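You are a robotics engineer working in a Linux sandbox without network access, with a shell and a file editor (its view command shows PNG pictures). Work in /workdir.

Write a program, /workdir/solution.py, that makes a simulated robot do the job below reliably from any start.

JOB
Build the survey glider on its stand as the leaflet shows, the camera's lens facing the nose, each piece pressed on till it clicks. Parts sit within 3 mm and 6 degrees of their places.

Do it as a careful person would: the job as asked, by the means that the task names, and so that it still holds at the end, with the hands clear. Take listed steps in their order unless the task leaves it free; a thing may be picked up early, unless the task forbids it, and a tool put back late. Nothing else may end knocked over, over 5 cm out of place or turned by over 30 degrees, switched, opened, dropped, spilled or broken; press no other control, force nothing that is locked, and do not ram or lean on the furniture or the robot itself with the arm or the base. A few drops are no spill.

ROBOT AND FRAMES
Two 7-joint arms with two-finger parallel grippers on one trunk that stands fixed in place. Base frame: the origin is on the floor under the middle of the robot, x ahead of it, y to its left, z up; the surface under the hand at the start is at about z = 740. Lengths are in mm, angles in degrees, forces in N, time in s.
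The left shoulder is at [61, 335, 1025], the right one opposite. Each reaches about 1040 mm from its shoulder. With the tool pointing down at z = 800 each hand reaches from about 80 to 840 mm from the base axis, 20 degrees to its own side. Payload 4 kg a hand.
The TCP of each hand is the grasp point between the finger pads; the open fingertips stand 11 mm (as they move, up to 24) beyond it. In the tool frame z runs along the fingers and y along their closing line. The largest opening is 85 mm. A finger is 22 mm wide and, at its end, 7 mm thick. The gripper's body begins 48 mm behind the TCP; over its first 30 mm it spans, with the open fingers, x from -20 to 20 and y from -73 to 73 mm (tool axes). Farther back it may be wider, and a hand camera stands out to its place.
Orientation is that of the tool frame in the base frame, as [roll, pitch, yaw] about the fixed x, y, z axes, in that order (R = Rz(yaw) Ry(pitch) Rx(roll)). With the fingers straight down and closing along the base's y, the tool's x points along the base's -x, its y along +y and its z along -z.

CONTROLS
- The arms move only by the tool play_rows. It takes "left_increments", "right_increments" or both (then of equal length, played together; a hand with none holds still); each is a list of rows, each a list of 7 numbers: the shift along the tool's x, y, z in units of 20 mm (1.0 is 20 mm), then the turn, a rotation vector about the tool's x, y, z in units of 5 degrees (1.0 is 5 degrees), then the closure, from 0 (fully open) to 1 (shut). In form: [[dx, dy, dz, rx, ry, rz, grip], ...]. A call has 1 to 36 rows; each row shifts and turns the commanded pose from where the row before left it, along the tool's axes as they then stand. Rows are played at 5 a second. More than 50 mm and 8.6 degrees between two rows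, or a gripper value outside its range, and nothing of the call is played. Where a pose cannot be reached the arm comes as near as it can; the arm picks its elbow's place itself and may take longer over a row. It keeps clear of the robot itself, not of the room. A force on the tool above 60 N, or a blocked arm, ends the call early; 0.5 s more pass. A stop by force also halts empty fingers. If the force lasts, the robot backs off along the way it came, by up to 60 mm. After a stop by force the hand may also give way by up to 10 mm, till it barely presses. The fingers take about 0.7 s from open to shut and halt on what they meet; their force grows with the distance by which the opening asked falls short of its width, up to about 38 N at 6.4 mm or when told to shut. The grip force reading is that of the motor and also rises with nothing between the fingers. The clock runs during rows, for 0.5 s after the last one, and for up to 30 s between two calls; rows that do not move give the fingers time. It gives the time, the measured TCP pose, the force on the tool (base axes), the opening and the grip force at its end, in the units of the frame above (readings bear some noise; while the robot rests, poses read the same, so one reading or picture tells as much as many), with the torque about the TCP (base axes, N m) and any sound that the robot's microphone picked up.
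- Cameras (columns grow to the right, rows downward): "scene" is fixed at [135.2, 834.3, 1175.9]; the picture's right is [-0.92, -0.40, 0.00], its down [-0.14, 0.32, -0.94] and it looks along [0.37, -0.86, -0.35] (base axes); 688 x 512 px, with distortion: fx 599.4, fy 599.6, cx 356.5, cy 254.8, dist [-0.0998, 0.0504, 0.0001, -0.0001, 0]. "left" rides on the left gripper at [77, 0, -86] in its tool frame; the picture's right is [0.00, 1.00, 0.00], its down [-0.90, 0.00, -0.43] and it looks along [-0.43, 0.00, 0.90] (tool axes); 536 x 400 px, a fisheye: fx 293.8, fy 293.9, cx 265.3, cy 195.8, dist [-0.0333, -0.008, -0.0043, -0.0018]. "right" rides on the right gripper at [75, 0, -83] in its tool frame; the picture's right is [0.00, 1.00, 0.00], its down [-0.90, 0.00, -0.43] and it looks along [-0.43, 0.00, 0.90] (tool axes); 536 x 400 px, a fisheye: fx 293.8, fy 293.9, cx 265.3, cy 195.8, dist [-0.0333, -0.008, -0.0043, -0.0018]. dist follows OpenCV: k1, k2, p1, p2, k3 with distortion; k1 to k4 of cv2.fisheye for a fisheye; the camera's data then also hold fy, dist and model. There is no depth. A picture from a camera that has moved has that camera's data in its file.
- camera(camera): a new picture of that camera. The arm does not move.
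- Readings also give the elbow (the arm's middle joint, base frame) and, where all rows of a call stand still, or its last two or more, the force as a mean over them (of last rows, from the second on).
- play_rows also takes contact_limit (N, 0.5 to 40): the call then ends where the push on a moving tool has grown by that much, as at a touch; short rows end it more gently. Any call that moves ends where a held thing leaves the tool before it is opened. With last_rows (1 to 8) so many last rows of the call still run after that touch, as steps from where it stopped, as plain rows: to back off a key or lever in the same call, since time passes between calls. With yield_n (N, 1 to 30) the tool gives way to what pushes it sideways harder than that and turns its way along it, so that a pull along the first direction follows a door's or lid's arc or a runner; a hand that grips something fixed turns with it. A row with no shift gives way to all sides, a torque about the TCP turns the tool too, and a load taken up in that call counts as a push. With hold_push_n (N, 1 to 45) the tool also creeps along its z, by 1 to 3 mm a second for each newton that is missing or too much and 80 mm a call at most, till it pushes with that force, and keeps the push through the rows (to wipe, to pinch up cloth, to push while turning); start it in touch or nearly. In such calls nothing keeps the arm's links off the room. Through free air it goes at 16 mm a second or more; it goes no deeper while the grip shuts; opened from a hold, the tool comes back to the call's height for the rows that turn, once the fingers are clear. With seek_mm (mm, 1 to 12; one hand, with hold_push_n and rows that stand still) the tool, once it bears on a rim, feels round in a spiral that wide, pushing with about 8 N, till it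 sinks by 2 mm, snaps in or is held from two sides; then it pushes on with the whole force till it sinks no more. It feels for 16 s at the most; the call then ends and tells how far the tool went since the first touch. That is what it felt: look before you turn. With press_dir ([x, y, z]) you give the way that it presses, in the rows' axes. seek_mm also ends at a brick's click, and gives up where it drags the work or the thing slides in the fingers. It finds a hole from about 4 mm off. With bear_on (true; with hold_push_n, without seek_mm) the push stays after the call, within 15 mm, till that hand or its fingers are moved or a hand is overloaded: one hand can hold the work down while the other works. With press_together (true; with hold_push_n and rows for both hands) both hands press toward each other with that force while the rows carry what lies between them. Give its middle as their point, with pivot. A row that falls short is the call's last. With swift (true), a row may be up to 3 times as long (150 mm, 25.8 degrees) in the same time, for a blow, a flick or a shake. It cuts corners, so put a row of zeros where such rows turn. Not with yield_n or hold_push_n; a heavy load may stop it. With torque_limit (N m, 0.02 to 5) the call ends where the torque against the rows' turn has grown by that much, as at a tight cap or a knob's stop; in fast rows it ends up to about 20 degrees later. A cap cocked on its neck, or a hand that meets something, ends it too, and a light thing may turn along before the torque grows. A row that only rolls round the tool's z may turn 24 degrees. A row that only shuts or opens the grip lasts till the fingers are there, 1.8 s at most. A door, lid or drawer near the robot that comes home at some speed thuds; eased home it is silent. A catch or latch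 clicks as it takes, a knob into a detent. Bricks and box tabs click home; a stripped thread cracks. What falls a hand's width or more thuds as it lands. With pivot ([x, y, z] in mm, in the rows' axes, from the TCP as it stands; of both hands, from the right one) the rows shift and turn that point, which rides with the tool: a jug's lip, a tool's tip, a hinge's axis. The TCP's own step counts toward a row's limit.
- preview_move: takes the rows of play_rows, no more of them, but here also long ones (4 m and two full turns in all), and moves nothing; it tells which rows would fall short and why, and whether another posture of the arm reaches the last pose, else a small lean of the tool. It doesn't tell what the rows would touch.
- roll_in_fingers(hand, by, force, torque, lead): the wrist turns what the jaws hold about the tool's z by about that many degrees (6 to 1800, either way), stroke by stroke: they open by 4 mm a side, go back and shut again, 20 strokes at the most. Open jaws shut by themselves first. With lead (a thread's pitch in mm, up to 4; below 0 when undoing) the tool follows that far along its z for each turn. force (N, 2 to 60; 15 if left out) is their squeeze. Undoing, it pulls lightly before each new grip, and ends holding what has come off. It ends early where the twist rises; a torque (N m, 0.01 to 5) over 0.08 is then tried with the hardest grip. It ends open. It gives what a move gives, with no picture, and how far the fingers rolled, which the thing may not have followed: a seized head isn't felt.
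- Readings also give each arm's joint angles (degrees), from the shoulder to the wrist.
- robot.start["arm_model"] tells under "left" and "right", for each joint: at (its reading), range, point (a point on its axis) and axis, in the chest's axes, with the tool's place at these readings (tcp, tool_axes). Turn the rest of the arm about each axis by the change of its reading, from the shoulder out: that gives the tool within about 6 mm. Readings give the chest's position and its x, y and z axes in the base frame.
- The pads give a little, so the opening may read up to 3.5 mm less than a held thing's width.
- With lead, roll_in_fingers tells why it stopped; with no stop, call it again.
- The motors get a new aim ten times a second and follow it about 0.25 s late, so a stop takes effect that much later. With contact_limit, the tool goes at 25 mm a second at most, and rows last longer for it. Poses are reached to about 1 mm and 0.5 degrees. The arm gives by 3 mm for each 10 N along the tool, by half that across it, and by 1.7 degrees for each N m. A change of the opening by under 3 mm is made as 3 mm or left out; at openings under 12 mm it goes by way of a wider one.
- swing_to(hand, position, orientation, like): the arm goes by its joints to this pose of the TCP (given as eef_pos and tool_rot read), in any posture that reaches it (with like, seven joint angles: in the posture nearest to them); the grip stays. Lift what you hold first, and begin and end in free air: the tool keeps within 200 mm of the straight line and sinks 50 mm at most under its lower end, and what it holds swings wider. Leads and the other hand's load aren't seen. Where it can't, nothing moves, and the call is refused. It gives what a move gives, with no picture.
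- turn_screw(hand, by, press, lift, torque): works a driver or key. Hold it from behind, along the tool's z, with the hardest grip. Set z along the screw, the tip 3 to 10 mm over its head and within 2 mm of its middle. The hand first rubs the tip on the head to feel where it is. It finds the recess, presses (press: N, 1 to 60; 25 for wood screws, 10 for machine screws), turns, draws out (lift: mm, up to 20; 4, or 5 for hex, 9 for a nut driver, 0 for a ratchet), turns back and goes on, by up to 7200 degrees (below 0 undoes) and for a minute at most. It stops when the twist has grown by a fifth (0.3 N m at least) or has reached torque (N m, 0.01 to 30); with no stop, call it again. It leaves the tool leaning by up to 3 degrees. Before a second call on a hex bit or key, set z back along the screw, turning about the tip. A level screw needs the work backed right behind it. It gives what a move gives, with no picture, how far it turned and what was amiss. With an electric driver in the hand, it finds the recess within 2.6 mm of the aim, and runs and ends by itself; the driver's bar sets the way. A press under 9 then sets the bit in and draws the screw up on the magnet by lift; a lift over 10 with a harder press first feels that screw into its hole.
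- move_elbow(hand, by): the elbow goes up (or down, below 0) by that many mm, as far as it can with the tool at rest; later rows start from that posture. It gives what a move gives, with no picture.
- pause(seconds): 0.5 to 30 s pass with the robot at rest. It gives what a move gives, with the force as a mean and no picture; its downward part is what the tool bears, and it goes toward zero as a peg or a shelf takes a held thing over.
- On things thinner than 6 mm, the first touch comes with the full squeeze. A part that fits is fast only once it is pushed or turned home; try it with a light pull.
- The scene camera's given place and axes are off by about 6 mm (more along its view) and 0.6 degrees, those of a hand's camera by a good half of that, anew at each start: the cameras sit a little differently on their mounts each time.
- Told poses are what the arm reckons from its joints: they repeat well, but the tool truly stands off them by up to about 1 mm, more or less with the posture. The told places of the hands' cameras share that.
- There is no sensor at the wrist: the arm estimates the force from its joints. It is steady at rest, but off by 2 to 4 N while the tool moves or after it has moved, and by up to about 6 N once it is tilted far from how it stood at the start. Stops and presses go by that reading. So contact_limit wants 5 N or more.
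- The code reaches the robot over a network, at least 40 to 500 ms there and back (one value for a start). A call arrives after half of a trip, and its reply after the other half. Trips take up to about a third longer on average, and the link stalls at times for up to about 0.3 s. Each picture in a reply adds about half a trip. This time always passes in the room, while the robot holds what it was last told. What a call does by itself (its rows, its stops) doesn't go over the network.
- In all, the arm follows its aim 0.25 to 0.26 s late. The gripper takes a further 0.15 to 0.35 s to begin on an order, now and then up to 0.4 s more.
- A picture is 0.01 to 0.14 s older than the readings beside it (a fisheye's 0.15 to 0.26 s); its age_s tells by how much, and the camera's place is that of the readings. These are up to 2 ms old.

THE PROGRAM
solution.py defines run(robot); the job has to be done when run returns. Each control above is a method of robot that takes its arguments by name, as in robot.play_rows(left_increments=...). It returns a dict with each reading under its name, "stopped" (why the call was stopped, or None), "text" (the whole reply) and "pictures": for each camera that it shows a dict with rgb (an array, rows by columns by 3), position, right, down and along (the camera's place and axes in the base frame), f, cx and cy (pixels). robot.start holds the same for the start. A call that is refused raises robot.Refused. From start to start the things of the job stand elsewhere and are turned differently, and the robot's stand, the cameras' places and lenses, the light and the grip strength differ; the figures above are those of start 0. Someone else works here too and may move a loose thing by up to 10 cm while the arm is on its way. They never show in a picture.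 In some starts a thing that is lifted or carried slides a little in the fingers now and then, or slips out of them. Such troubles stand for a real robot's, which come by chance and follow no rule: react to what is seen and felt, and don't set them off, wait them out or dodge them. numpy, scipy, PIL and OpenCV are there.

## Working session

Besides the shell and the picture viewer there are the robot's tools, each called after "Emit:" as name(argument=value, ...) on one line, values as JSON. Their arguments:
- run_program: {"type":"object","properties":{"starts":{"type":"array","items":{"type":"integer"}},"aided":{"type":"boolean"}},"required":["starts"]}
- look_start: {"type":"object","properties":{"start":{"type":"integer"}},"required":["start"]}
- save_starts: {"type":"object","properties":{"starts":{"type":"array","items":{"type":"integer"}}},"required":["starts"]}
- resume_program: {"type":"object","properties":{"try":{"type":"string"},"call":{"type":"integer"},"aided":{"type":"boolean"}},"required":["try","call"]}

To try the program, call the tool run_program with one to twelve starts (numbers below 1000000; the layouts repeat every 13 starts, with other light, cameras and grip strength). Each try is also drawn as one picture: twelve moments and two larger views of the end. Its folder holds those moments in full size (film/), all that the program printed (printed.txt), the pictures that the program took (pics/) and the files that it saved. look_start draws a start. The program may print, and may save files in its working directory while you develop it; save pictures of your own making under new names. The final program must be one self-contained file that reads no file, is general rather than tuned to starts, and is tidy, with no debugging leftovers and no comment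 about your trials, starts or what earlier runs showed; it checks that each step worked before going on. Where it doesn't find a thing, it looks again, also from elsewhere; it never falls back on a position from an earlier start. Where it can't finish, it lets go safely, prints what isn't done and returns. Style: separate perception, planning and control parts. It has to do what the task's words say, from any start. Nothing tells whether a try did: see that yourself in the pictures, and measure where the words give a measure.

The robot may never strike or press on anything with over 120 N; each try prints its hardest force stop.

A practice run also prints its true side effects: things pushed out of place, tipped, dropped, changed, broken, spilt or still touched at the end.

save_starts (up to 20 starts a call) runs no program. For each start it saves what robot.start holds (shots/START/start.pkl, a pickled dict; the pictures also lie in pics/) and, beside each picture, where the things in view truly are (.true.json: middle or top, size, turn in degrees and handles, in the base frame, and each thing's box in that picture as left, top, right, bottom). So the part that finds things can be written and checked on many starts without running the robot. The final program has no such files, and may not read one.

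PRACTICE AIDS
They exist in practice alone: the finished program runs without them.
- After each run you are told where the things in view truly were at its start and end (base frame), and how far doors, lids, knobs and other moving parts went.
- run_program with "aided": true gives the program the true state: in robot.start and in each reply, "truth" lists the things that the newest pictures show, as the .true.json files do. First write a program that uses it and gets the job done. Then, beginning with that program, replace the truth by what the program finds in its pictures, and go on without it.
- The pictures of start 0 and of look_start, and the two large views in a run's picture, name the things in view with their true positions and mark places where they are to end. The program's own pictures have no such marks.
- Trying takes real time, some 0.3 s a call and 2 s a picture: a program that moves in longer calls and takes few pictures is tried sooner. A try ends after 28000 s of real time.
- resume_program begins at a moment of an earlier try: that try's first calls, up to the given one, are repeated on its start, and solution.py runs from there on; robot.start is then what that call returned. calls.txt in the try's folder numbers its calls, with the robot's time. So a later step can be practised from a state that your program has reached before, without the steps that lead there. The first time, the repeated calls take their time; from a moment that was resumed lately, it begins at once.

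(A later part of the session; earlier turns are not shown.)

```bash
cd /workdir; cat src/d_arms.py src/e_plan.py
```

```text
# ======================================================================================================
# Planning: reach and paths
# ======================================================================================================

SIDE = {"left": 1, "right": -1}
SHOULDER = np.array([61.0, 335.0, 1025.0])
UPPER_ARM, FOREARM, WRIST_TO_TCP = 420.8, 314.3, 309.5
SWIVELS = np.array([5.0, 15, 25, 35, 45, 60])


def other(hand):
    return "left" if hand == "right" else "right"


def signed_angles(a, b, axis):
    return np.degrees(np.arctan2((np.cross(a, b) * axis).sum(-1), (a * b).sum(-1)))


@dataclass
class Posture:
    """A way for an arm to hold a pose. The strain is 0 in comfort and over 1 out of reach."""
    joints: np.ndarray
    elbow: np.ndarray
    wrist: np.ndarray
    strain: float


def posture(hand, tool):
    """The easiest posture with the elbow up and a little out. The right arm mirrors the left one."""
    mirror = np.diag([1, SIDE[hand], 1, 1])
    tool = mirror @ tool @ mirror
    wrist = tool[:3, 3] - WRIST_TO_TCP * tool[:3, 2]
    span, line = np.linalg.norm(wrist - SHOULDER), unit(wrist - SHOULDER)
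    along = np.clip((UPPER_ARM ** 2 - FOREARM ** 2 + span ** 2) / (2 * span), 0, UPPER_ARM - 0.1)
    up = unit(Z - line * line[2])
    around = np.outer(np.cos(np.radians(SWIVELS)), up) + np.outer(np.sin(np.radians(SWIVELS)), np.cross(up, line))
    elbows = SHOULDER + along * line + np.sqrt(UPPER_ARM ** 2 - along ** 2) * around
    upper, fore, point = unit(elbows - SHOULDER), unit(wrist - elbows), tool[:3, 2]
    lift, bend, nod = unit(np.cross(Z, upper)), unit(np.cross(upper, fore)), unit(np.cross(fore, point))
    joints = np.column_stack([signed_angles(lift, Y, Z), signed_angles(Z, upper, lift),
                              signed_angles(lift, bend, upper), signed_angles(upper, fore, bend),
                              signed_angles(bend, nod, fore), signed_angles(fore, point, nod),
                              signed_angles(nod, -tool[:3, 1], point)])
    rise = np.degrees(np.arcsin(line[2]) + np.arccos(along / UPPER_ARM))
    strains = [(np.abs(joints[:, 4]) - 70) / 60, (joints[:, 5] - 95) / 18, (30 - joints[:, 5]) / 20,
               (np.abs(joints[:, 6]) - 120) / 42, (np.abs(SWIVELS - 25) - 10) / 40]
    common = max(0, (span - 690) / 41, (330 - span) / 65, (rise - 78) / 20)
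    strains = np.maximum(np.max(strains, 0), common)
    best = np.argmin(strains + np.abs(SWIVELS - 25) / 1000)
    return Posture(joints[best], apply(mirror, elbows[best]), apply(mirror, wrist), float(strains[best]))


def home(hand):
    """Where a hand waits, high up on its own side."""
    return frame(SIDE[hand] * X * -1, -Z, (480, 370 * SIDE[hand], 1060))


def between(start, goal, step, step_angle, long_way=False):
    """Poses from start to goal: the fingers swing the short way, and the hand rolls about them either way."""
    axis = np.cross(start[:3, 2], goal[:3, 2])
    swing = unit(axis) * angle(start[:3, 2], goal[:3, 2])
    roll = signed_angles((turn(swing) @ start)[:3, 0], goal[:3, 0], goal[:3, 2])
    roll -= 360 * np.sign(roll) * long_way
    way = goal[:3, 3] - start[:3, 3]
    count = int(np.ceil(max(np.linalg.norm(way) / step, np.hypot(roll, np.linalg.norm(swing)) / step_angle, 1)))
    return [pose((turn(swing * s) @ start @ turn(Z * roll * s))[:3, :3], start[:3, 3] + way * s)
            for s in np.arange(count + 1) / count]

# ======================================================================================================
# Planning: the scene, and ways through it
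# ======================================================================================================

@dataclass(eq=False)
class Piece:
    """A loose piece. It has no place while it is missing or in a hand."""
    kind: Kind
    place: np.ndarray = None


@dataclass
class Hold:
    """A piece in a hand; inside is its pose in the tool frame."""
    hand: str
    piece: Piece
    inside: np.ndarray
    grip: Grip


class Scene:
    """What is known of the workplace. base is the beam's frame on the stand; built lists (kind, seat) in that frame."""

    def __init__(self, arms):
        self.arms = arms
        self.board = self.leaflet = self.base = self.hold = None
        self.built, self.to_do = [(STAND, (0, 0, -POST_HEIGHT))], list(STEPS)
        self.loose = [Piece(kind) for kind in KINDS if kind is not STAND for _ in range(kind.count)]

    def missing(self):
        return [piece for piece in self.loose if piece.place is None and not (self.hold and self.hold.piece is piece)]

    def mark_done(self, step, piece, seat):
        self.to_do.remove(step)
        self.loose.remove(piece)
        self.built.append((step.kind, step.seat))
        if step.kind is BEAM:
            self.base = self.base @ seat

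    def surroundings(self, but=()):
        """The (shape, pose) of all that stands on the table, apart from the glider."""
        return [(RACK, self.board), (LEAFLET, self.leaflet),
                *[(piece.kind.shape, piece.place) for piece in self.loose if piece.place is not None and piece not in but]]

    def glider(self):
        return [] if self.base is None else [(kind.shape, self.base @ shift(seat)) for kind, seat in self.built]

    def things(self, but=()):
        return self.surroundings(but) + self.glider()

    def obstacles(self, but=()):
        return [(GROUND, self.board), *self.things(but)]

    def hand(self, hand, tool=None, opening=None):
        """The (shape, pose) of a hand and of what it holds; as it stands now, unless told otherwise."""
        tool = self.arms.tool(hand) if tool is None else tool
        parts = [(gripper(self.arms.opening(hand) if opening is None else opening), tool)]
        if self.hold and self.hold.hand == hand:
            parts.append((self.hold.piece.kind.shape, tool @ self.hold.inside))
        return parts


def arms_touch(tools):
    """Whether the forearms and wrists come too near each other with the hands at these poses."""
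    lines = []
    for hand, tool in tools.items():
        arm = posture(hand, tool)
        lines.append(np.vstack([np.linspace(arm.elbow, arm.wrist, 7), np.linspace(arm.wrist, apply(tool, -190 * Z), 3)]))
    return np.linalg.norm(lines[0][:, None] - lines[1], axis=2).min() < 140


def plan_route(scene, hand, goal, opening):
    """The legs (pose, long way round) of a short and clear way to a pose, or None. A held piece is carried low."""
    start, idle = scene.arms.tool(hand), scene.arms.tool(other(hand))
    obstacles = scene.obstacles() + scene.hand(other(hand))
    carrying = bool(scene.hold) and scene.hold.hand == hand

    def room(tool):
        return min(gap(shape, place, obstacles) for shape, place in scene.hand(hand, tool, opening))

    ends = [(tool, min(room(tool), 12) - 1) for tool in (start, goal)]
    strain_limit = max(0.9, posture(hand, start).strain, posture(hand, goal).strain) + 0.05
    crowded = arms_touch({hand: start, other(hand): idle})

    def passable(tool):
        margin = min(12, *[least + 0.12 * np.linalg.norm(tool[:3, 3] - end[:3, 3]) for end, least in ends])
        near_start = np.linalg.norm(tool[:3, 3] - start[:3, 3]) < 120
        return (posture(hand, tool).strain < strain_limit and room(tool) > margin
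                and (crowded and near_start or not arms_touch({hand: tool, other(hand): idle})))

    def length(a, b, long_way=False):
        distance, twist = apart(a, b)
        height = max(0, (a[2, 3] + b[2, 3]) / 2 - 880) * carrying
        return max(distance, 3 * (360 - twist if long_way else twist)) + 2 * height + 80

    stops = [goal, start, home(hand)]
    for end in (start, goal):
        inward = unit((SHOULDER * [1, SIDE[hand], 0] - end[:3, 3]) * [1, 1, 0])
        stops += [shift(Z * 45) @ end, shift(Z * 100) @ end, end @ shift(-Z * 80), shift(170 * Z + 110 * inward) @ end,
                  *[shift(70 * aside) @ end for aside in (X, -X, Y, -Y)]]
    queue, reached, order = [(0.0, 0, 0.0, 1, 1, [])], set(), itertools.count(1)
    while queue:
        _, _, cost, last, here, legs = heapq.heappop(queue)
        if here in reached or legs and not all(map(passable, between(stops[last], stops[here], 20, 7, legs[-1][1])[:0:-1])):
            continue
        if here == 0:
            return legs
        reached.add(here)
        for there, long_way in itertools.product(set(range(len(stops))) - reached, (False, True)):
            if not long_way or apart(stops[here], stops[there])[1] > 50:
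                total = cost + length(stops[here], stops[there], long_way)
                ahead = length(stops[there], goal) if there else 0
                heapq.heappush(queue, (total + ahead, next(order), total, here, there, legs + [(stops[there], long_way)]))
    return None


def viewpoints(scene, hand, mount, target, other_eye):
    """Poses from which a hand's camera sees a point from the side, across the other camera's sight; best first."""
    obstacles, busy = scene.obstacles() + scene.hand(other(hand)), scene.arms.tool(other(hand))
    level, queue = np.array([1.0, 1, 0]), []
    for bearing, slope, distance in itertools.product(range(0, 360, 30), (22, 38), (180, 250)):
        sight = turn(Z * bearing) @ turn(Y * (90 + slope))
        eye = target - distance * sight[:3, 2]
        cost = 0.8 * abs(unit(sight[:3, 2] * level) @ unit((target - other_eye) * level)) + distance / 250 + slope / 80
        for roll, nod in itertools.product((0, 180, 70, -70, 125, -125), (8, 22, 36)):
            rotation = (sight @ turn(Z * roll) @ turn(Y * nod))[:3, :3]
            tool = pose(rotation, eye - rotation @ mount[:3, 3])
            arm = posture(hand, tool)
            if arm.strain < 0.8 and abs(arm.wrist[1]) < 560 and arm.wrist[2] > 960:
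                queue.append((cost + 1.5 * arm.strain + abs(nod - 15) / 100 + apart(tool, scene.arms.tool(hand))[1] / 400, tool))
    marks = target + np.array(list(itertools.product((-8, 8), (-8, 8), (-12, 10))))
    for _, tool in sorted(queue, key=lambda entry: entry[0]):
        shape = gripper(FULL_OPENING)
        if (apply(tool, shape.corners)[:, 2].min() > BOARD_TOP + 70 and gap(shape, tool, obstacles, 25) > 20
                and not arms_touch({hand: tool, other(hand): busy})
                and hidden(apply(tool, mount[:3, 3]), marks, [(fingers(FULL_OPENING), tool), *obstacles]).mean() < 0.3):
            yield tool


def hidden(eye, points, things):
    """Which points something hides from the eye, not counting what lies just around them."""
    rays, depth = unit(points - eye), np.linalg.norm(points - eye, axis=1)
    entries = [solid.entry(apply(inverse(place), eye), rays @ place[:3, :3]) for shape, place in things for solid in shape.solids]
    return np.min(entries, 0) < depth - 28


# ======================================================================================================
# Planning: picking, passing, seating and putting down
# ======================================================================================================

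PASSING_COST, PUTTING_DOWN_COST, NUDGING_COST = 2.0, 8.0, 14.0


@dataclass
class Seating:
    """seat is the piece's pose in the beam's frame."""
    cost: float
    seat: np.ndarray


@dataclass
class Meeting:
    """place is where the piece is held out; grasp is how the other hand takes it."""
    cost: float
    place: np.ndarray
    grasp: Grasp


@dataclass
class Pick:
    """The hand goes to the tool pose along its fingers, with these at this opening."""
    cost: float
    hand: str
    piece: Piece
    grasp: Grasp
    tool: np.ndarray
    opening: float


def backed_off(tool, opening, things):
    """The nearest pose back along the fingers at which they are clear of all things, as if they were shut too."""
    poses = [tool @ shift(-Z * back) for back in range(30, 101, 10)]
    return next((at for at in poses if all(gap(gripper(o), at, things) > 11 for o in (0, opening))), poses[-1])


def lookout(scene, hand, pick):
    """A pose above a grasp and a little aside, for a first close look."""
    poses = [shift(Z * height) @ pick.tool @ shift(Y * aside) for height in (80, 115, 55) for aside in (35, -35, 0)]
    return next((at for at in poses if posture(hand, at).strain < 0.85 and gap(gripper(FULL_OPENING), at, scene.obstacles()) > 12),
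                backed_off(pick.tool, FULL_OPENING, scene.things()))


def on_line(tool, goal):
    """Whether a hand has only to go along its fingers to get to a pose."""
    return np.linalg.norm(apply(inverse(goal), tool[:3, 3])[:2]) < 3 and apart(tool, goal)[1] < 4


def gripped(grasp, before):
    """A piece's pose in the tool frame once the pads have squared and centred it, from the pose before."""
    planned = inverse(grasp.tool)
    tips = apply(grasp.tool, Z * fingertip(grasp.grip.width))
    return shift((apply(before, tips) - apply(planned, tips)) * [1, 0, 1]) @ planned


def nearest_grasp(hold):
    """The grasp that a hold was meant to be."""
    return min((grasp for grasp in hold.piece.kind.grasps if grasp.grip is hold.grip),
               key=lambda grasp: sum(apart(grasp.tool, inverse(hold.inside))))


def cheapest(options):
    return min((option for option in options if option), key=lambda option: option.cost, default=None)


class StepPlanner:
    """Plans for one line of the leaflet, in the scene as it is known now."""

    def __init__(self, scene, step):
        self.scene, self.step, self.kind = scene, step, step.kind
        self.seatings, self.sequels = {}, {}

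    def seating(self, hand, inside, width):
        """How a hand that holds the piece like this can press it on, or None."""
        obstacles, found = self.scene.obstacles(), []
        for twin in STAND.twins if self.kind is BEAM else self.kind.twins:
            seat = shift(self.step.seat) @ twin
            tool = self.scene.base @ seat @ inverse(inside)
            lean = angle(tool[:3, 2], -Z)
            strain = max(posture(hand, shift(Z * height) @ tool).strain for height in (0, self.step.stroke + 25))
            if lean < 35 and strain < 0.92:
                rooms = [min(gap(gripper(opening), shift(Z * height) @ tool, obstacles, 4) for opening in (width, width + 10))
                         for height in (0, 7)]
                if rooms[1] > 0.5:
                    cost = 2 * strain ** 2 + lean / 60 + 1.5 * ramp(rooms[0], 2, -1)
                    found.append(Seating(cost + 0.6 * crowding(self.scene, self.scene.base @ seat) if self.kind is BEAM else cost, seat))
        return cheapest(found)

    def seating_with(self, hand, grasp):
        if (hand, grasp.family) not in self.seatings:
            self.seatings[hand, grasp.family] = self.seating(hand, inverse(grasp.tool), grasp.grip.width)
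        return self.seatings[hand, grasp.family]

    def meeting(self, giver, inside, width, near):
        """How a hand that holds the piece like this can pass it to the other one for seating, or None."""
        giving, best = inverse(inside), None
        grips = [(gripper(width), giving), (gripper(width + 12), giving)]
        options = [(grasp.cost + seating.cost, grasp) for grasp in self.kind.grasps
                   if grasp.grip.use == PRESSING and angle(grasp.tool[:3, 2], giving[:3, 2]) > 65
                   and (seating := self.seating_with(other(giver), grasp))]
        for cost, grasp in sorted(options, key=lambda option: option[0]):
            if best and cost > best.cost - 0.8:
                break
            room = gap(gripper(grasp.grip.width), grasp.tool, grips, 6)
            if room > 2 and (room := gap(gripper(grasp.grip.width + 14), grasp.tool, grips, room)) > 2:
                spot = self.meeting_place({giver: giving, other(giver): grasp.tool}, near)
                best = cheapest([best, spot and Meeting(cost + (6 - room) / 4 + spot[0], spot[1], grasp)])
        return best

    def meeting_place(self, tools, near):
        """The (cost, pose) of the piece, low over the board, at which both hands can hold it like this, or None."""
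        left, right = tools["left"][:3, 2], tools["right"][:3, 2]
        vee = inverse(frame(right - left, 0.01 * tools["left"][:3, 0] - left - right, self.kind.shape.centre))
        points = [apply(self.scene.board, (x, y, z)) for x in (-50, 20) for y in (-240, -170, 170, 240) for z in (100, 150, 210)]
        options = [(np.linalg.norm((point - near)[:2]) / 600 + (point[2] - BOARD_TOP - 100) / 100
                    + (abs(swing) + abs(pitch) + abs(roll)) / 200, point, swing, pitch, roll)
                   for point in points for swing in (0, 25, -25, 50, -50) for pitch in (0, 20, 45) for roll in (0, 15, -15)]
        obstacles, best = self.scene.obstacles(), None
        for cost, point, swing, pitch, roll in sorted(options, key=lambda option: option[0]):
            if best and cost > best[0] - 0.15:
                break
            place = shift(point) @ turn(Z * swing) @ turn(-Y * pitch) @ turn(X * roll) @ vee
            held, strain = {hand: place @ tool for hand, tool in tools.items()}, 0.0
            for hand, back in itertools.product(SIDE, (0, 70)):
                strain = strain if strain > 0.8 else max(strain, posture(hand, held[hand] @ shift(-Z * back)).strain)
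            if strain > 0.8 or best and cost + 2 * strain ** 2 > best[0] or arms_touch(held):
                continue
            shapes = [(self.kind.shape, place), *[(gripper(50), tool) for tool in held.values()]]
            if all(gap(shape, at, obstacles, 25) > 20 and apply(at, shape.corners)[:, 2].min() > BOARD_TOP + 45
                   for shape, at in shapes):
                best = cost + 2 * strain ** 2, place
        return best

    def sequel(self, hand, grasp, near):
        """What it costs to get the piece seated once this hand holds it like this."""
        if (hand, grasp.family) not in self.sequels:
            seating = grasp.grip.use == PRESSING and self.seating_with(hand, grasp)
            meeting = not seating and grasp.grip.use != SHIFTING and self.meeting(hand, inverse(grasp.tool), grasp.grip.width, near)
            self.sequels[hand, grasp.family] = (seating.cost if seating else PASSING_COST + meeting.cost if meeting
                                                else PUTTING_DOWN_COST)
        return self.sequels[hand, grasp.family]

    def pick(self, pieces, hands=tuple(SIDE), limit=np.inf):
        return plan_pick(self.scene, pieces, hands, limit, self.sequel)


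def approach(scene, hand, piece, grasp):
    """How a hand can take a lying piece with this grasp, or None. At a cost, it may nudge other loose pieces."""
    width, tool = grasp.grip.width, piece.place @ grasp.tool
    rise = max(0.0, 1.2 - gap(gripper(width), tool, [(GROUND, scene.board)]))
    tool = shift(Z * rise) @ tool
    strain = max(posture(hand, tool @ shift(-Z * back)).strain for back in (0, 60))
    if rise > 4 or strain > 0.92:
        return None
    itself, fixed, found = [(piece.kind.shape, piece.place)], scene.things(but=scene.loose), []
    for spare in (16, 9):
        opening = min(width + spare, FULL_OPENING)
        way = [(gripper(opening), tool @ shift(-Z * back)) for back in (0, 20, 45)] + [(gripper(width), tool)]
        if min(gap(shape, at, fixed, 2) for shape, at in way) > 1 and gap(*way[0], itself, 2) > 1:
            room = min(gap(shape, at, scene.things(but=[piece]), 7) for shape, at in way)
            cost = grasp.cost + 2 * strain ** 2 + rise / 4 + (spare < 16) / 2 + (7 - room) / 4 + NUDGING_COST * (room < 1.5)
            found += [Pick(cost, hand, piece, grasp, tool, opening)] * (room > -6)
    return cheapest(found)


def plan_pick(scene, pieces, hands=tuple(SIDE), limit=np.inf, sequel=None):
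    """The best way to take one of these pieces, or None; sequel gives the cost of what has to follow a grasp."""
    options, best = [], None
    for piece, grasp in [(piece, grasp) for piece in pieces for grasp in piece.kind.grasps]:
        tool = piece.place @ grasp.tool
        lean = angle(tool[:3, 2], -Z)
        for hand in hands if lean < 36 else ():
            effort = lean / 40 + max(0, -SIDE[hand] * tool[1, 3]) / 300 + apart(tool, scene.arms.tool(hand))[1] / 400
            least = effort + grasp.cost + 2 * posture(hand, tool).strain ** 2
            least += (PUTTING_DOWN_COST, PASSING_COST, 0)[grasp.grip.use] if sequel else 0
            options.append((least, effort, hand, piece, grasp))
    for least, effort, hand, piece, grasp in sorted(options, key=lambda option: option[0]):
        if least > (best.cost - 0.3 if best else limit):
            break
        if (pick := approach(scene, hand, piece, grasp)) and not (best and pick.cost + effort > best.cost):
            pick.cost += effort + (sequel(hand, grasp, piece.place[:3, 3]) if sequel else 0)
            best = cheapest([best, pick])
    return best if best and best.cost < limit else None


def planner_for(scene, kind):
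    return StepPlanner(scene, next(step for step in scene.to_do if step.kind is kind))


@functools.lru_cache(None)
def shadow(step):
    """The room from a seated piece down to the board, in the beam's frame."""
    corners = step.kind.shape.corners + step.seat
    low, high = corners.min(0), corners.max(0)
    return Shape([Solid(None, box((low[0], high[0]), (low[1], high[1]), (-POST_HEIGHT, high[2])), 6)])


def crowding(scene, base):
    """How much the pieces that are needed after the wings would lie in their shadow, with the beam at this pose."""
    shadows = [(shadow(step), base) for step in STEPS if step.kind in (GREEN_WING, RED_WING)]
    return sum(ramp(gap(piece.kind.shape, piece.place, shadows, 60), 60, 10) for piece in scene.loose
               if piece.place is not None and piece.kind not in (BEAM, LONG_PIN, SHORT_PIN, GREEN_WING))


def overshadowed(scene, step, pieces):
    """One of these pieces that would be hard to take once this step is done, or None."""
    later = copy.copy(scene)
    later.built = scene.built + [(step.kind, step.seat)]
    for piece in pieces if step.kind in (GREEN_WING, RED_WING, TAILPLANE) else ():
        room = gap(piece.kind.shape, piece.place, [(shadow(step), scene.base)], 80)
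        if room < 80 and (now := planner_for(scene, piece.kind).pick([piece])):
            if room < 15 or not planner_for(later, piece.kind).pick([piece], limit=now.cost + 1.0):
                return piece
    return None


def blocking(scene, wanted, pieces):
    """One of these pieces that can be taken, and that keeps the fingers from one of the wanted ones, or None."""
    for target, piece in itertools.product(wanted, pieces):
        if piece is not target and gap(piece.kind.shape, piece.place, [(target.kind.shape, target.place)], 60) < 60:
            without = copy.copy(scene)
            without.loose = [other_piece for other_piece in scene.loose if other_piece is not piece]
            if plan_pick(without, [target], limit=NUDGING_COST) and plan_pick(scene, [piece], limit=NUDGING_COST):
                return piece
    return None


def plan_put_down(scene):
    """A free place on the board for the held piece, if possible one from which it can be used; or None."""
    hold = scene.hold
    kind, here, planner = hold.piece.kind, scene.arms.tool(hold.hand), planner_for(scene, hold.piece.kind)
    ups = [twin[:3, :3] @ unit(up) for up in kind.ups for twin in kind.twins]
    rest = kind.resting(min(ups, key=lambda up: angle(up, -inverse(hold.inside)[:3, 2])))
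    places = [scene.board @ shift((x, y, 0)) @ turn(Z * yaw) @ rest
              for x in range(-105, 106, 30) for y in range(-345, 346, 30) for yaw in range(0, 360, 45)]
    shadows = [(shadow(step), scene.base) for step in STEPS if step.kind in (GREEN_WING, RED_WING, TAILPLANE)]
    things, free = scene.things(), []
    for place in sorted(places, key=lambda place: np.dot(apart(place @ inverse(hold.inside), here), (1, 0.5))):
        tool = place @ inverse(hold.inside)
        if (over_board(apply(place, kind.shape.corners), scene.board, -12).all() and gap(kind.shape, place, things, 26) > 22
                and posture(hold.hand, tool).strain < 0.7 and gap(gripper(hold.grip.width + 16), tool, things) > 8):
            free.append(place)
            if (gap(kind.shape, place, shadows, 25) > 20 and gap(gripper(FULL_OPENING), tool, shadows) > 5
                    and planner.pick([Piece(kind, place)], limit=PUTTING_DOWN_COST - 1)):
                return place
    return free[0] if free else None
```

```bash
cd /workdir; cat src/f_control.py src/g_job.py
```

```text
# ======================================================================================================
# Control: the arms and the cameras
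# ======================================================================================================

class Mishap(Exception):
    """Something did not go as planned; the step can be tried again."""


class Slip(Mishap):
    """The held piece has left the fingers."""


class Rig:
    """Moves the two arms and keeps their latest readings."""

    def __init__(self, robot):
        self.robot, self.reading = robot, robot.start
        self.aim = {hand: self.tool(hand) for hand in SIDE}
        self.closure = dict.fromkeys(SIDE, 0.0)

    def tool(self, hand):
        rotation = Rotation.from_euler("xyz", self.reading[f"{hand}_tool_rot"], degrees=True)
        return pose(rotation.as_matrix(), self.reading[f"{hand}_eef_pos"])

    def opening(self, hand):
        return float(self.reading[f"{hand}_grip_width"])

    def joints(self, hand):
        return np.array(self.reading[f"{hand}_joint angles"])

    def rows(self, hand, poses):
        steps = [inverse(a) @ b for a, b in zip(poses, poses[1:])]
        return [[*map(float, step[:3, 3] / 20), *map(float, turn_between(np.eye(4), step) / 5), self.closure[hand]]
                for step in steps]

    def still(self, hand, count):
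        return [[0.0] * 6 + [self.closure[hand]] for _ in range(count)]

    def play(self, hand, rows, **options):
        """Plays rows, and tells whether all of them ran."""
        for first in range(0, len(rows), 36):
            self.reading = self.robot.play_rows(**{f"{hand}_increments": rows[first:first + 36]}, **options)
            if self.reading["stopped"] or "out of reach" in self.reading["text"]:
                self.aim[hand] = self.tool(hand)
                if "left the tool" in (self.reading["stopped"] or ""):
                    raise Slip("the piece has slipped out of the fingers")
                return False
        return True

    def move(self, hand, goal, step=40.0, long_way=False, **options):
        """Goes straight to a pose, and tells whether it got there."""
        poses = between(self.aim[hand], goal, step, min(8.0, step / 3), long_way)
        self.play(hand, self.rows(hand, poses) + self.still(hand, 2), **options)
        tool = self.tool(hand)
        distance, twist = apart(tool, goal)
        arrived = distance < 4 and twist < 3
        followed = arrived and not self.reading["stopped"]
        self.aim[hand] = between(goal, tool, distance / 1.9 + 1e-6, 90)[1] if followed else tool
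        return arrived

    def swing(self, hand, goal):
        """Goes by the joints to a pose in free air, in the easiest posture, and tells whether it got there."""
        orientation = Rotation.from_matrix(goal[:3, :3]).as_euler("xyz", degrees=True)
        try:
            self.reading = self.robot.swing_to(hand=hand, position=goal[:3, 3].tolist(), orientation=orientation.tolist(),
                                               like=posture(hand, goal).joints.tolist())
        except self.robot.Refused:
            return False
        self.aim[hand] = self.tool(hand)
        return apart(self.tool(hand), goal)[0] < 10

    def order_opening(self, hand, opening):
        """Has the fingers go to an opening during the next rows; 0 grips with the whole force."""
        self.closure[hand] = float(np.clip(1 - opening / FULL_OPENING, 0, 1))

    def set_opening(self, hand, opening):
        self.order_opening(hand, opening)
        self.play(hand, self.still(hand, 3))

    def press(self, hand, direction, force, seek=None):
        """Presses along a direction, with seek first feeling round for the hole. Tells whether it clicked."""
        options = {"hold_push_n": force, "press_dir": (direction @ self.tool(hand)[:3, :3]).tolist()}
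        if seek:
            self.play(hand, self.still(hand, 5), seek_mm=seek, **options)
        else:
            self.play(hand, self.still(hand, 14), **options)
        heard = self.reading["text"]
        self.play(hand, self.still(hand, 1))
        self.aim[hand] = self.tool(hand)
        return bool(re.search("heard:.*(snap|click)", heard + "\n" + self.reading["text"]))


class Eyes:
    """Takes views with the hand cameras, and keeps what is known of these."""

    def __init__(self, rig):
        self.rig = rig
        self.told = {hand: inverse(rig.tool(hand)) @ self.camera(rig.reading["pictures"][hand]) for hand in SIDE}
        self.mount, self.green = dict(self.told), dict.fromkeys(SIDE, BOARD_GREEN)

    @staticmethod
    def camera(picture):
        return frame(picture["down"], picture["along"], picture["position"])

    def view(self, hand, picture=None):
        rig = self.rig
        picture = picture or rig.robot.camera(camera=hand)["pictures"][hand]
        green = board_colour(picture["rgb"])
        self.green[hand] = self.green[hand] if green is None else green
        hands = [(fingers(rig.opening(hand)), rig.tool(hand)), (gripper(rig.opening(other(hand))), rig.tool(other(hand)))]
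        return View(picture, self.camera(picture) @ inverse(self.told[hand]), self.mount[hand], self.green[hand], hands)

    def calibrate(self, views):
        """Finds the true mounts from each hand's views, taken with open fingers. Gives the board's pose, or None."""
        for hand in SIDE:
            calibrate_on_pads(views[hand])
        board = find_board(views["left"] + views["right"])
        if board is not None:
            board = calibrate_on_board(board, list(views.values()))
            self.mount = {hand: views[hand][0].mount for hand in SIDE}
        return board


# ======================================================================================================
# The job
# ======================================================================================================

PRESS_FORCE = 30.0
SURVEY_STATIONS = [(560, 340), (450, 220), (570, 100), (440, -10)]


class GiveUp(Exception):
    """The job can't be finished."""


class Mover:
    """Takes the hands through the scene."""

    def __init__(self, robot):
        self.rig = Rig(robot)
        self.eyes, self.scene = Eyes(self.rig), Scene(self.rig)

    def holds(self, hand):
        return bool(self.scene.hold) and self.scene.hold.hand == hand

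    def go(self, hand, goal, step=40.0, **options):
        """One straight move, which has to arrive, and with the held piece."""
        arrived = self.rig.move(hand, goal, step, **options)
        if self.scene.hold and self.rig.opening(self.scene.hold.hand) < 1.5:
            raise Slip("the fingers are empty")
        if not arrived:
            raise Mishap(f"the {hand} hand did not get where it should")

    def travel(self, hand, goal, opening=None):
        """Goes to a pose by a clear way, and brings empty fingers to an opening."""
        rig, widest = self.rig, max(self.rig.opening(hand), opening or 0)
        legs = plan_route(self.scene, hand, goal, widest)
        if legs is None and not self.holds(other(hand)) and not self.parked(other(hand)):
            self.park(other(hand))
            legs = plan_route(self.scene, hand, goal, widest)
        if legs is None:
            raise Mishap(f"there is no clear way for the {hand} hand")
        for leg, long_way in legs:
            if opening and gap(gripper(widest), rig.tool(hand), self.scene.obstacles() + self.scene.hand(other(hand))) > 8:
                rig.order_opening(hand, opening)
            self.go(hand, leg, long_way=long_way)
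        if opening and abs(rig.opening(hand) - opening) > 4:
            rig.set_opening(hand, opening)

    def parked(self, hand):
        return apart(self.rig.tool(hand), home(hand))[0] < 15

    def park(self, hand):
        """Takes a hand home, and its arm back to the easy posture."""
        rig = self.rig
        if not self.parked(hand):
            legs = plan_route(self.scene, hand, home(hand), rig.opening(hand))
            if legs is None or not all(rig.move(hand, leg, long_way=long_way) for leg, long_way in legs):
                self.rise(hand, 1030)
        if not self.parked(hand) or np.abs(rig.joints(hand) - posture(hand, home(hand)).joints).max() > 35:
            rig.swing(hand, home(hand))
        if not self.parked(hand):
            raise Mishap(f"the {hand} hand can't get home")

    def rise(self, hand, height):
        tool = self.rig.tool(hand)
        self.rig.move(hand, shift(Z * max(0, height - tool[2, 3])) @ tool)


class Finder(Mover):
    """Finds out where things are, and keeps track of them."""

    def __init__(self, robot):
        super().__init__(robot)
        self.false_finds, self.last_sighting = [], np.zeros(3)

    def survey(self):
        """Brings the hands home, calibrates the cameras and finds the board, the leaflet and the kit."""
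        rig, eyes, scene = self.rig, self.eyes, self.scene
        views = {hand: [eyes.view(hand, rig.reading["pictures"][hand])] for hand in SIDE}
        for hand in SIDE:
            self.rise(hand, 1070)
        for hand in ("right", "left", "right"):
            if not self.parked(hand) and not rig.swing(hand, home(hand)):
                rig.move(hand, home(hand))
        for aside in (0, 70):
            for hand in SIDE:
                for x, y in SURVEY_STATIONS:
                    rig.move(hand, pose(home(hand)[:3, :3], (x - aside, (y + aside) * SIDE[hand], 1040 + aside / 2)))
                    views[hand].append(eyes.view(hand))
                rig.move(hand, home(hand))
            scene.board = eyes.calibrate(views)
            if scene.board is not None:
                scene.leaflet = find_leaflet(views["left"] + views["right"], scene.board)
                return self.identify(views["left"] + views["right"], 0.42)
        raise GiveUp("the board is nowhere to be seen")

    def identify(self, views, least_support):
        """Looks for the stand and the pieces, where these are missing, in some views."""
        scene = self.scene
        if scene.base is None:
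            for _, stand_body in discover([STAND], views, scene.things(), scene.board):
                bodies = [glider_body(scene.built, stand_body.place @ twin) for twin in STAND.twins]
                for body in bodies:
                    fit([body], best_views(views, body.shape, body.place), scene.surroundings())
                best = max(bodies, key=lambda body: body.evidence)
                scene.base = best.place if best.support > least_support - 0.1 else None
        for _, group in itertools.groupby(scene.missing(), lambda piece: piece.kind.colour):
            group = list(group)
            for kind, body in discover([piece.kind for piece in group], views, scene.things() + self.false_finds, scene.board):
                if body.support > least_support:
                    next(piece for piece in group if piece.kind is kind and piece.place is None).place = body.place

    def search(self):
        """Looks for what is missing from more and more places, first near where it was last seen."""
        scene, views = self.scene, []
        for height, spots in ((260, ((50, 310), (-40, 190), (50, 70), (-40, -40))),
                              (190, ((-70, 330), (70, 210), (-70, 90), (70, -30), (-30, -190)))):
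            stations = [(hand, pose(home(hand)[:3, :3], np.minimum(apply(scene.board, (x, y * SIDE[hand], height)), (620, 999, 1040))))
                        for hand in SIDE for x, y in spots]
            stations.sort(key=lambda station: np.linalg.norm(apply(station[1], (-60, 0, height)) - self.last_sighting))
            for index, (hand, tool) in enumerate(stations):
                if scene.base is not None and not scene.missing():
                    return
                self.park(other(hand))
                if not self.holds(hand) and plan_route(scene, hand, tool, FULL_OPENING):
                    self.travel(hand, tool, FULL_OPENING)
                    views.append(self.eyes.view(hand))
                if index == len(stations) - 1:
                    self.identify(views, 0.42)
                elif len(views) > 1:
                    self.identify(views[-3:], 0.62)

    def track(self, target, views):
        """Measures a lying piece and its neighbours again. Raises a Mishap if one of them is no longer there."""
        scene, expected = self.scene, target.place
        near = [piece for piece in scene.loose if piece.place is not None
                and gap(piece.kind.shape, piece.place, [(target.kind.shape, expected)], 60) < 60]
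        for piece in sorted(near, key=lambda piece: piece is not target):
            body = remeasure(piece.kind, piece.place, views, scene.things(but=[piece]))
            support = min(body.support, support_in(body, views[-1]) + 0.1)
            if support > 0.52 and body.seen > 60:
                piece.place = body.place
            elif piece is target or support < 0.25 and body.seen > 150:
                self.last_sighting, piece.place = piece.place[:3, 3], None
                self.identify(views[-1:], 0.55)
                if piece.place is None:
                    self.false_finds += [(piece.kind.shape, expected)] * (piece is target)
                    raise Mishap(f"the {piece.kind.name} is no longer where it was seen")

    def sight_held(self, *hands, with_glider=False):
        """Measures the held piece, and the glider if asked, with these hands' cameras.

        Gives the piece's pose as the first of these hands has to take it, since the arms don't quite agree.
        """
        scene, hold, views = self.scene, self.scene.hold, [self.eyes.view(hand) for hand in hands]
        kind, own = hold.piece.kind, views[hands.index(hold.hand)]
        body = held_body(kind, own.tool, hold.inside, [own], scene.things())
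        glider = [glider_body(scene.built, scene.base)] if with_glider else []
        if len(views) > 1:
            body = Body(kind.shape, body.place, (5, 0.8 if own is views[0] else 2, 5, 2, 10, 4), body.axes, body.pivot)
            fit([body, *glider], views, scene.surroundings() if glider else scene.things(), (12, 6, 3, 2),
                loose=[(views[1:], OTHER_ARM_SLACK)])
        if glider and glider[0].support < 0.25:
            scene.base = None
            raise Mishap("the stand is no longer where it was seen")
        rival = reversed_pin(body, views, scene.things()) if kind is LONG_PIN else None
        if body.support > 0.35 or rival:
            hold.inside = self.eyes.mount[hold.hand] @ inverse(own.camera) @ (rival or body).place
        if rival or body.support <= 0.35 and len(views) > 1:
            hold.grip = replace(hold.grip, use=SHIFTING)
            raise Mishap(f"the {kind.name} doesn't sit in the fingers as it should")
        scene.base = glider[0].place if glider else scene.base
        return body.place

    def sight_seated(self, step, seat, hand):
        """The pose in the beam's frame of a piece that has been let go on its seat, or None if it isn't there."""
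        scene, views = self.scene, [self.eyes.view(hand), self.eyes.view(other(hand))]
        glider = glider_body(scene.built, scene.base)
        fit([glider], views, scene.surroundings() + [(step.kind.shape, scene.base @ seat)], loose=[(views[1:], OTHER_ARM_SLACK)])
        scene.base = glider.place
        body = seated_body(step, scene.base @ seat, views, scene.things())
        return inverse(scene.base) @ body.place if body.support > 0.4 else None


class Builder(Finder):
    """Builds the glider."""

    def __init__(self, robot):
        super().__init__(robot)
        self.moved_aside = []

    def build(self):
        self.survey()
        while self.scene.to_do:
            self.carry_out(self.scene.to_do[0])

    def carry_out(self, step):
        """Does whatever brings a step nearer, in the scene as it is, till its piece is seated."""
        scene, mishaps = self.scene, 0
        for _ in range(40):
            try:
                self.advance(step)
            except Mishap as mishap:
                print(f"{step.name}: {mishap}")
                mishaps += 1
                self.recover(mishap)
            if step not in scene.to_do:
                return print(f"{step.name}: done")
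            if mishaps > 9:
                break
        raise GiveUp(f"{step.name}: too many tries")

    def advance(self, step):
        scene, hold, planner = self.scene, self.scene.hold, StepPlanner(self.scene, step)
        if scene.base is None or scene.missing() and not hold:
            self.search()
        if scene.base is None:
            raise GiveUp("the stand is nowhere to be seen")
        if not hold:
            return self.fetch(step)
        use = hold.grip.use if hold.piece.kind is step.kind else SHIFTING
        if use == PRESSING and (seating := planner.seating(hold.hand, hold.inside, hold.grip.width)):
            return self.seat(step, seating.seat)
        near = self.rig.tool(hold.hand)[:3, 3]
        if use != SHIFTING and (meeting := planner.meeting(hold.hand, hold.inside, hold.grip.width, near)):
            return self.hand_over(meeting)
        return self.put_down()

    def recover(self, mishap):
        scene = self.scene
        if scene.hold and isinstance(mishap, Slip):
            self.last_sighting, scene.hold = self.rig.tool(scene.hold.hand)[:3, 3], None
        for hand in SIDE:
            if not self.holds(hand):
                with contextlib.suppress(Mishap):
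                    self.park(hand)

    def fetch(self, step):
        """Picks up a piece for a step, or first moves aside one that is or would be in the way."""
        scene, planner = self.scene, StepPlanner(self.scene, step)
        lying = [piece for piece in scene.loose if piece.place is not None]
        wanted = [piece for piece in lying if piece.kind is step.kind]
        if not wanted:
            raise GiveUp(f"the {step.kind.name} is nowhere to be seen")
        movable = [piece for piece in lying if piece not in self.moved_aside]
        aside = overshadowed(scene, step, [piece for piece in movable if piece not in wanted])
        plan = None if aside else planner.pick(wanted)
        if not aside and (not plan or plan.cost > NUDGING_COST):
            aside = blocking(scene, wanted, movable)
        if aside:
            self.take(plan_pick(scene, [aside]))
            if scene.hold:
                self.moved_aside.append(aside)
                self.put_down()
        elif plan:
            self.take(plan, planner.sequel)
        else:
            for piece in wanted:
                self.last_sighting, piece.place = piece.place[:3, 3], None
            raise Mishap(f"the fingers can't get at the {step.kind.name}")

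    def take(self, plan, sequel=None):
        """Looks at a lying piece from near by, grips it and lifts it; or leaves it, if it lies worse than thought."""
        scene, rig, hand, piece = self.scene, self.rig, plan.hand, plan.piece
        whole_cost, own_cost, views = plan.cost, approach(scene, hand, piece, plan.grasp).cost, []
        self.park(other(hand))
        self.travel(hand, lookout(scene, hand, plan), FULL_OPENING)
        for _ in range(3):
            views = views[-1:] + [self.eyes.view(hand)]
            self.track(piece, views)
            plan = approach(scene, hand, piece, plan.grasp)
            if not plan or plan.cost > own_cost + 1:
                if not (plan := plan_pick(scene, [piece], [hand], whole_cost + 4, sequel)):
                    return
                own_cost = approach(scene, hand, piece, plan.grasp).cost
            if len(views) > 1 and on_line(rig.tool(hand), plan.tool) and abs(rig.opening(hand) - plan.opening) < 4:
                break
            self.travel(hand, backed_off(plan.tool, plan.opening, scene.things()), plan.opening)
        self.close_on(hand, piece.kind, plan.tool, plan.grasp.grip.width)
        scene.hold = Hold(hand, piece, gripped(plan.grasp, inverse(rig.tool(hand)) @ piece.place), plan.grasp.grip)
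        piece.place, self.false_finds = None, []
        self.go(hand, shift(Z * 30) @ rig.tool(hand), 15)
        self.sight_held(hand)

    def close_on(self, hand, kind, tool, width):
        """Goes in gently and grips. Backs out again if the fingers meet something, or don't find that width."""
        rig, start, opening = self.rig, self.rig.tool(hand), self.rig.opening(hand)
        if rig.move(hand, tool, 12, contact_limit=10):
            rig.set_opening(hand, 0)
            if max(width - 5, 2) < rig.opening(hand) < width + 4:
                return
            rig.set_opening(hand, opening)
        rig.move(hand, start, 15)
        raise Mishap(f"the fingers did not get hold of the {kind.name}")

    def let_go(self, hand, width, things):
        """Opens the fingers a little, and draws them back till they are clear of these things."""
        self.rig.set_opening(hand, width + 11)
        self.go(hand, backed_off(self.rig.tool(hand), width + 11, things), 20)

    def hand_over(self, meeting):
        """Holds the piece out, and has the other hand take it."""
        scene, rig, hold, grasp = self.scene, self.rig, self.scene.hold, meeting.grasp
        giver, taker, kind, opening = hold.hand, other(hold.hand), hold.piece.kind, grasp.grip.width + 14
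        self.travel(giver, meeting.place @ inverse(hold.inside))
        place = rig.tool(giver) @ hold.inside
        for _ in range(3):
            self.travel(taker, backed_off(place @ grasp.tool, opening, scene.hand(giver)), opening)
            place = self.sight_held(taker, giver)
            if on_line(rig.tool(taker), place @ grasp.tool):
                break
        if min(gap(gripper(o), grasp.tool, [(gripper(hold.grip.width), inverse(hold.inside))])
               for o in (grasp.grip.width, opening)) < 1:
            raise Mishap(f"the {kind.name} has shifted in the fingers")
        self.close_on(taker, kind, place @ grasp.tool, grasp.grip.width)
        scene.hold = Hold(taker, hold.piece, gripped(grasp, inverse(rig.tool(taker)) @ place), grasp.grip)
        self.let_go(giver, hold.grip.width, scene.hand(taker))
        self.sight_held(taker, giver)

    def put_down(self):
        """Lays the held piece on a free spot of the board."""
        scene, rig, hold = self.scene, self.rig, self.scene.hold
        place = plan_put_down(scene)
        if place is None:
            raise GiveUp(f"there is no room to put the {hold.piece.kind.name} down")
        tool = place @ inverse(hold.inside)
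        tool = shift(Z * max(0, -gap(gripper(hold.grip.width), tool, [(GROUND, scene.board)]))) @ tool
        self.travel(hold.hand, shift(Z * 20) @ tool)
        rig.move(hold.hand, shift(-Z) @ tool, 6, contact_limit=6)
        hold.piece.place, scene.hold = place, None
        self.let_go(hold.hand, hold.grip.width, scene.things())

    def seat(self, step, seat):
        """Presses the held piece on till it clicks, lets go, and makes sure that it sits where it should."""
        scene, rig, hold = self.scene, self.rig, self.scene.hold
        hand, width = hold.hand, hold.grip.width
        self.travel(hand, self.over(seat, step.stroke + 18))
        self.watch(other(hand), apply(scene.base @ seat, Z * (step.stroke + 5)))
        clicked = self.insert(step, seat)
        scene.hold, self.last_sighting = None, apply(scene.base, step.seat)
        for force in (38, 45, 45, None):
            self.let_go(hand, width, scene.things() + [(step.kind.shape, rig.tool(hand) @ hold.inside)])
            place = self.sight_seated(step, seat, hand)
            if place is None:
                raise Mishap(f"the {step.kind.name} is not on its seat")
            distance, twist = apart(place, seat)
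            if distance < 2.5 and twist < 5 and (clicked or force is None):
                scene.mark_done(step, hold.piece, seat)
                return
            if force:
                hold.inside = inverse(nearest_grasp(hold).tool)
                self.close_on(hand, step.kind, scene.base @ place @ inverse(hold.inside), width)
                clicked = rig.press(hand, -Z, force) or clicked
        raise GiveUp(f"the {step.kind.name} does not go home")

    def over(self, seat, height):
        """The tool's pose that has the held piece at a height over its seat."""
        return self.scene.base @ shift(Z * height) @ seat @ inverse(self.scene.hold.inside)

    def watch(self, hand, point):
        """Brings the free hand to where its camera sees a point from the side."""
        other_eye = apply(self.rig.tool(other(hand)), self.eyes.mount[other(hand)][:3, 3])
        for tool in itertools.islice(viewpoints(self.scene, hand, self.eyes.mount[hand], point, other_eye), 6):
            if plan_route(self.scene, hand, tool, FULL_OPENING):
                return self.travel(hand, tool, FULL_OPENING)
        return self.park(hand)

    def insert(self, step, seat):
        """Lines the held piece up and presses, till it has gone on. Tells whether it clicked."""
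        scene, rig, hand = self.scene, self.rig, self.scene.hold.hand
        for seek in (3, 5, 7):
            for height in (9, 4):
                self.sight_held(hand, other(hand), with_glider=True)
                self.go(hand, self.over(seat, step.stroke + height), 6)
            try:
                if rig.press(hand, -Z, PRESS_FORCE, seek):
                    return True
            except Slip:
                return False
            place = inverse(scene.base) @ self.sight_held(hand, other(hand), with_glider=True)
            if place[2, 3] < seat[2, 3] + step.stroke - 4:
                return False
            self.go(hand, shift(Z * 16) @ rig.tool(hand), 8)
        raise Mishap(f"the {step.kind.name} does not go on")

    def withdraw(self):
        """Puts down what is still held, and takes the hands clear."""
        if self.scene.hold and self.scene.base is not None:
            with contextlib.suppress(Mishap, GiveUp):
                self.put_down()
        for hand in SIDE if self.scene.leaflet is not None else ():
            with contextlib.suppress(Mishap):
                self.park(hand)


def run(robot):
    builder = Builder(robot)
    try:
        builder.build()
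    except GiveUp as reason:
        print(f"Stopping: {reason}.")
    builder.withdraw()
    left = [step.name for step in builder.scene.to_do]
    print("Not done: " + ", ".join(left) + "." if left else "The glider is built.")
```

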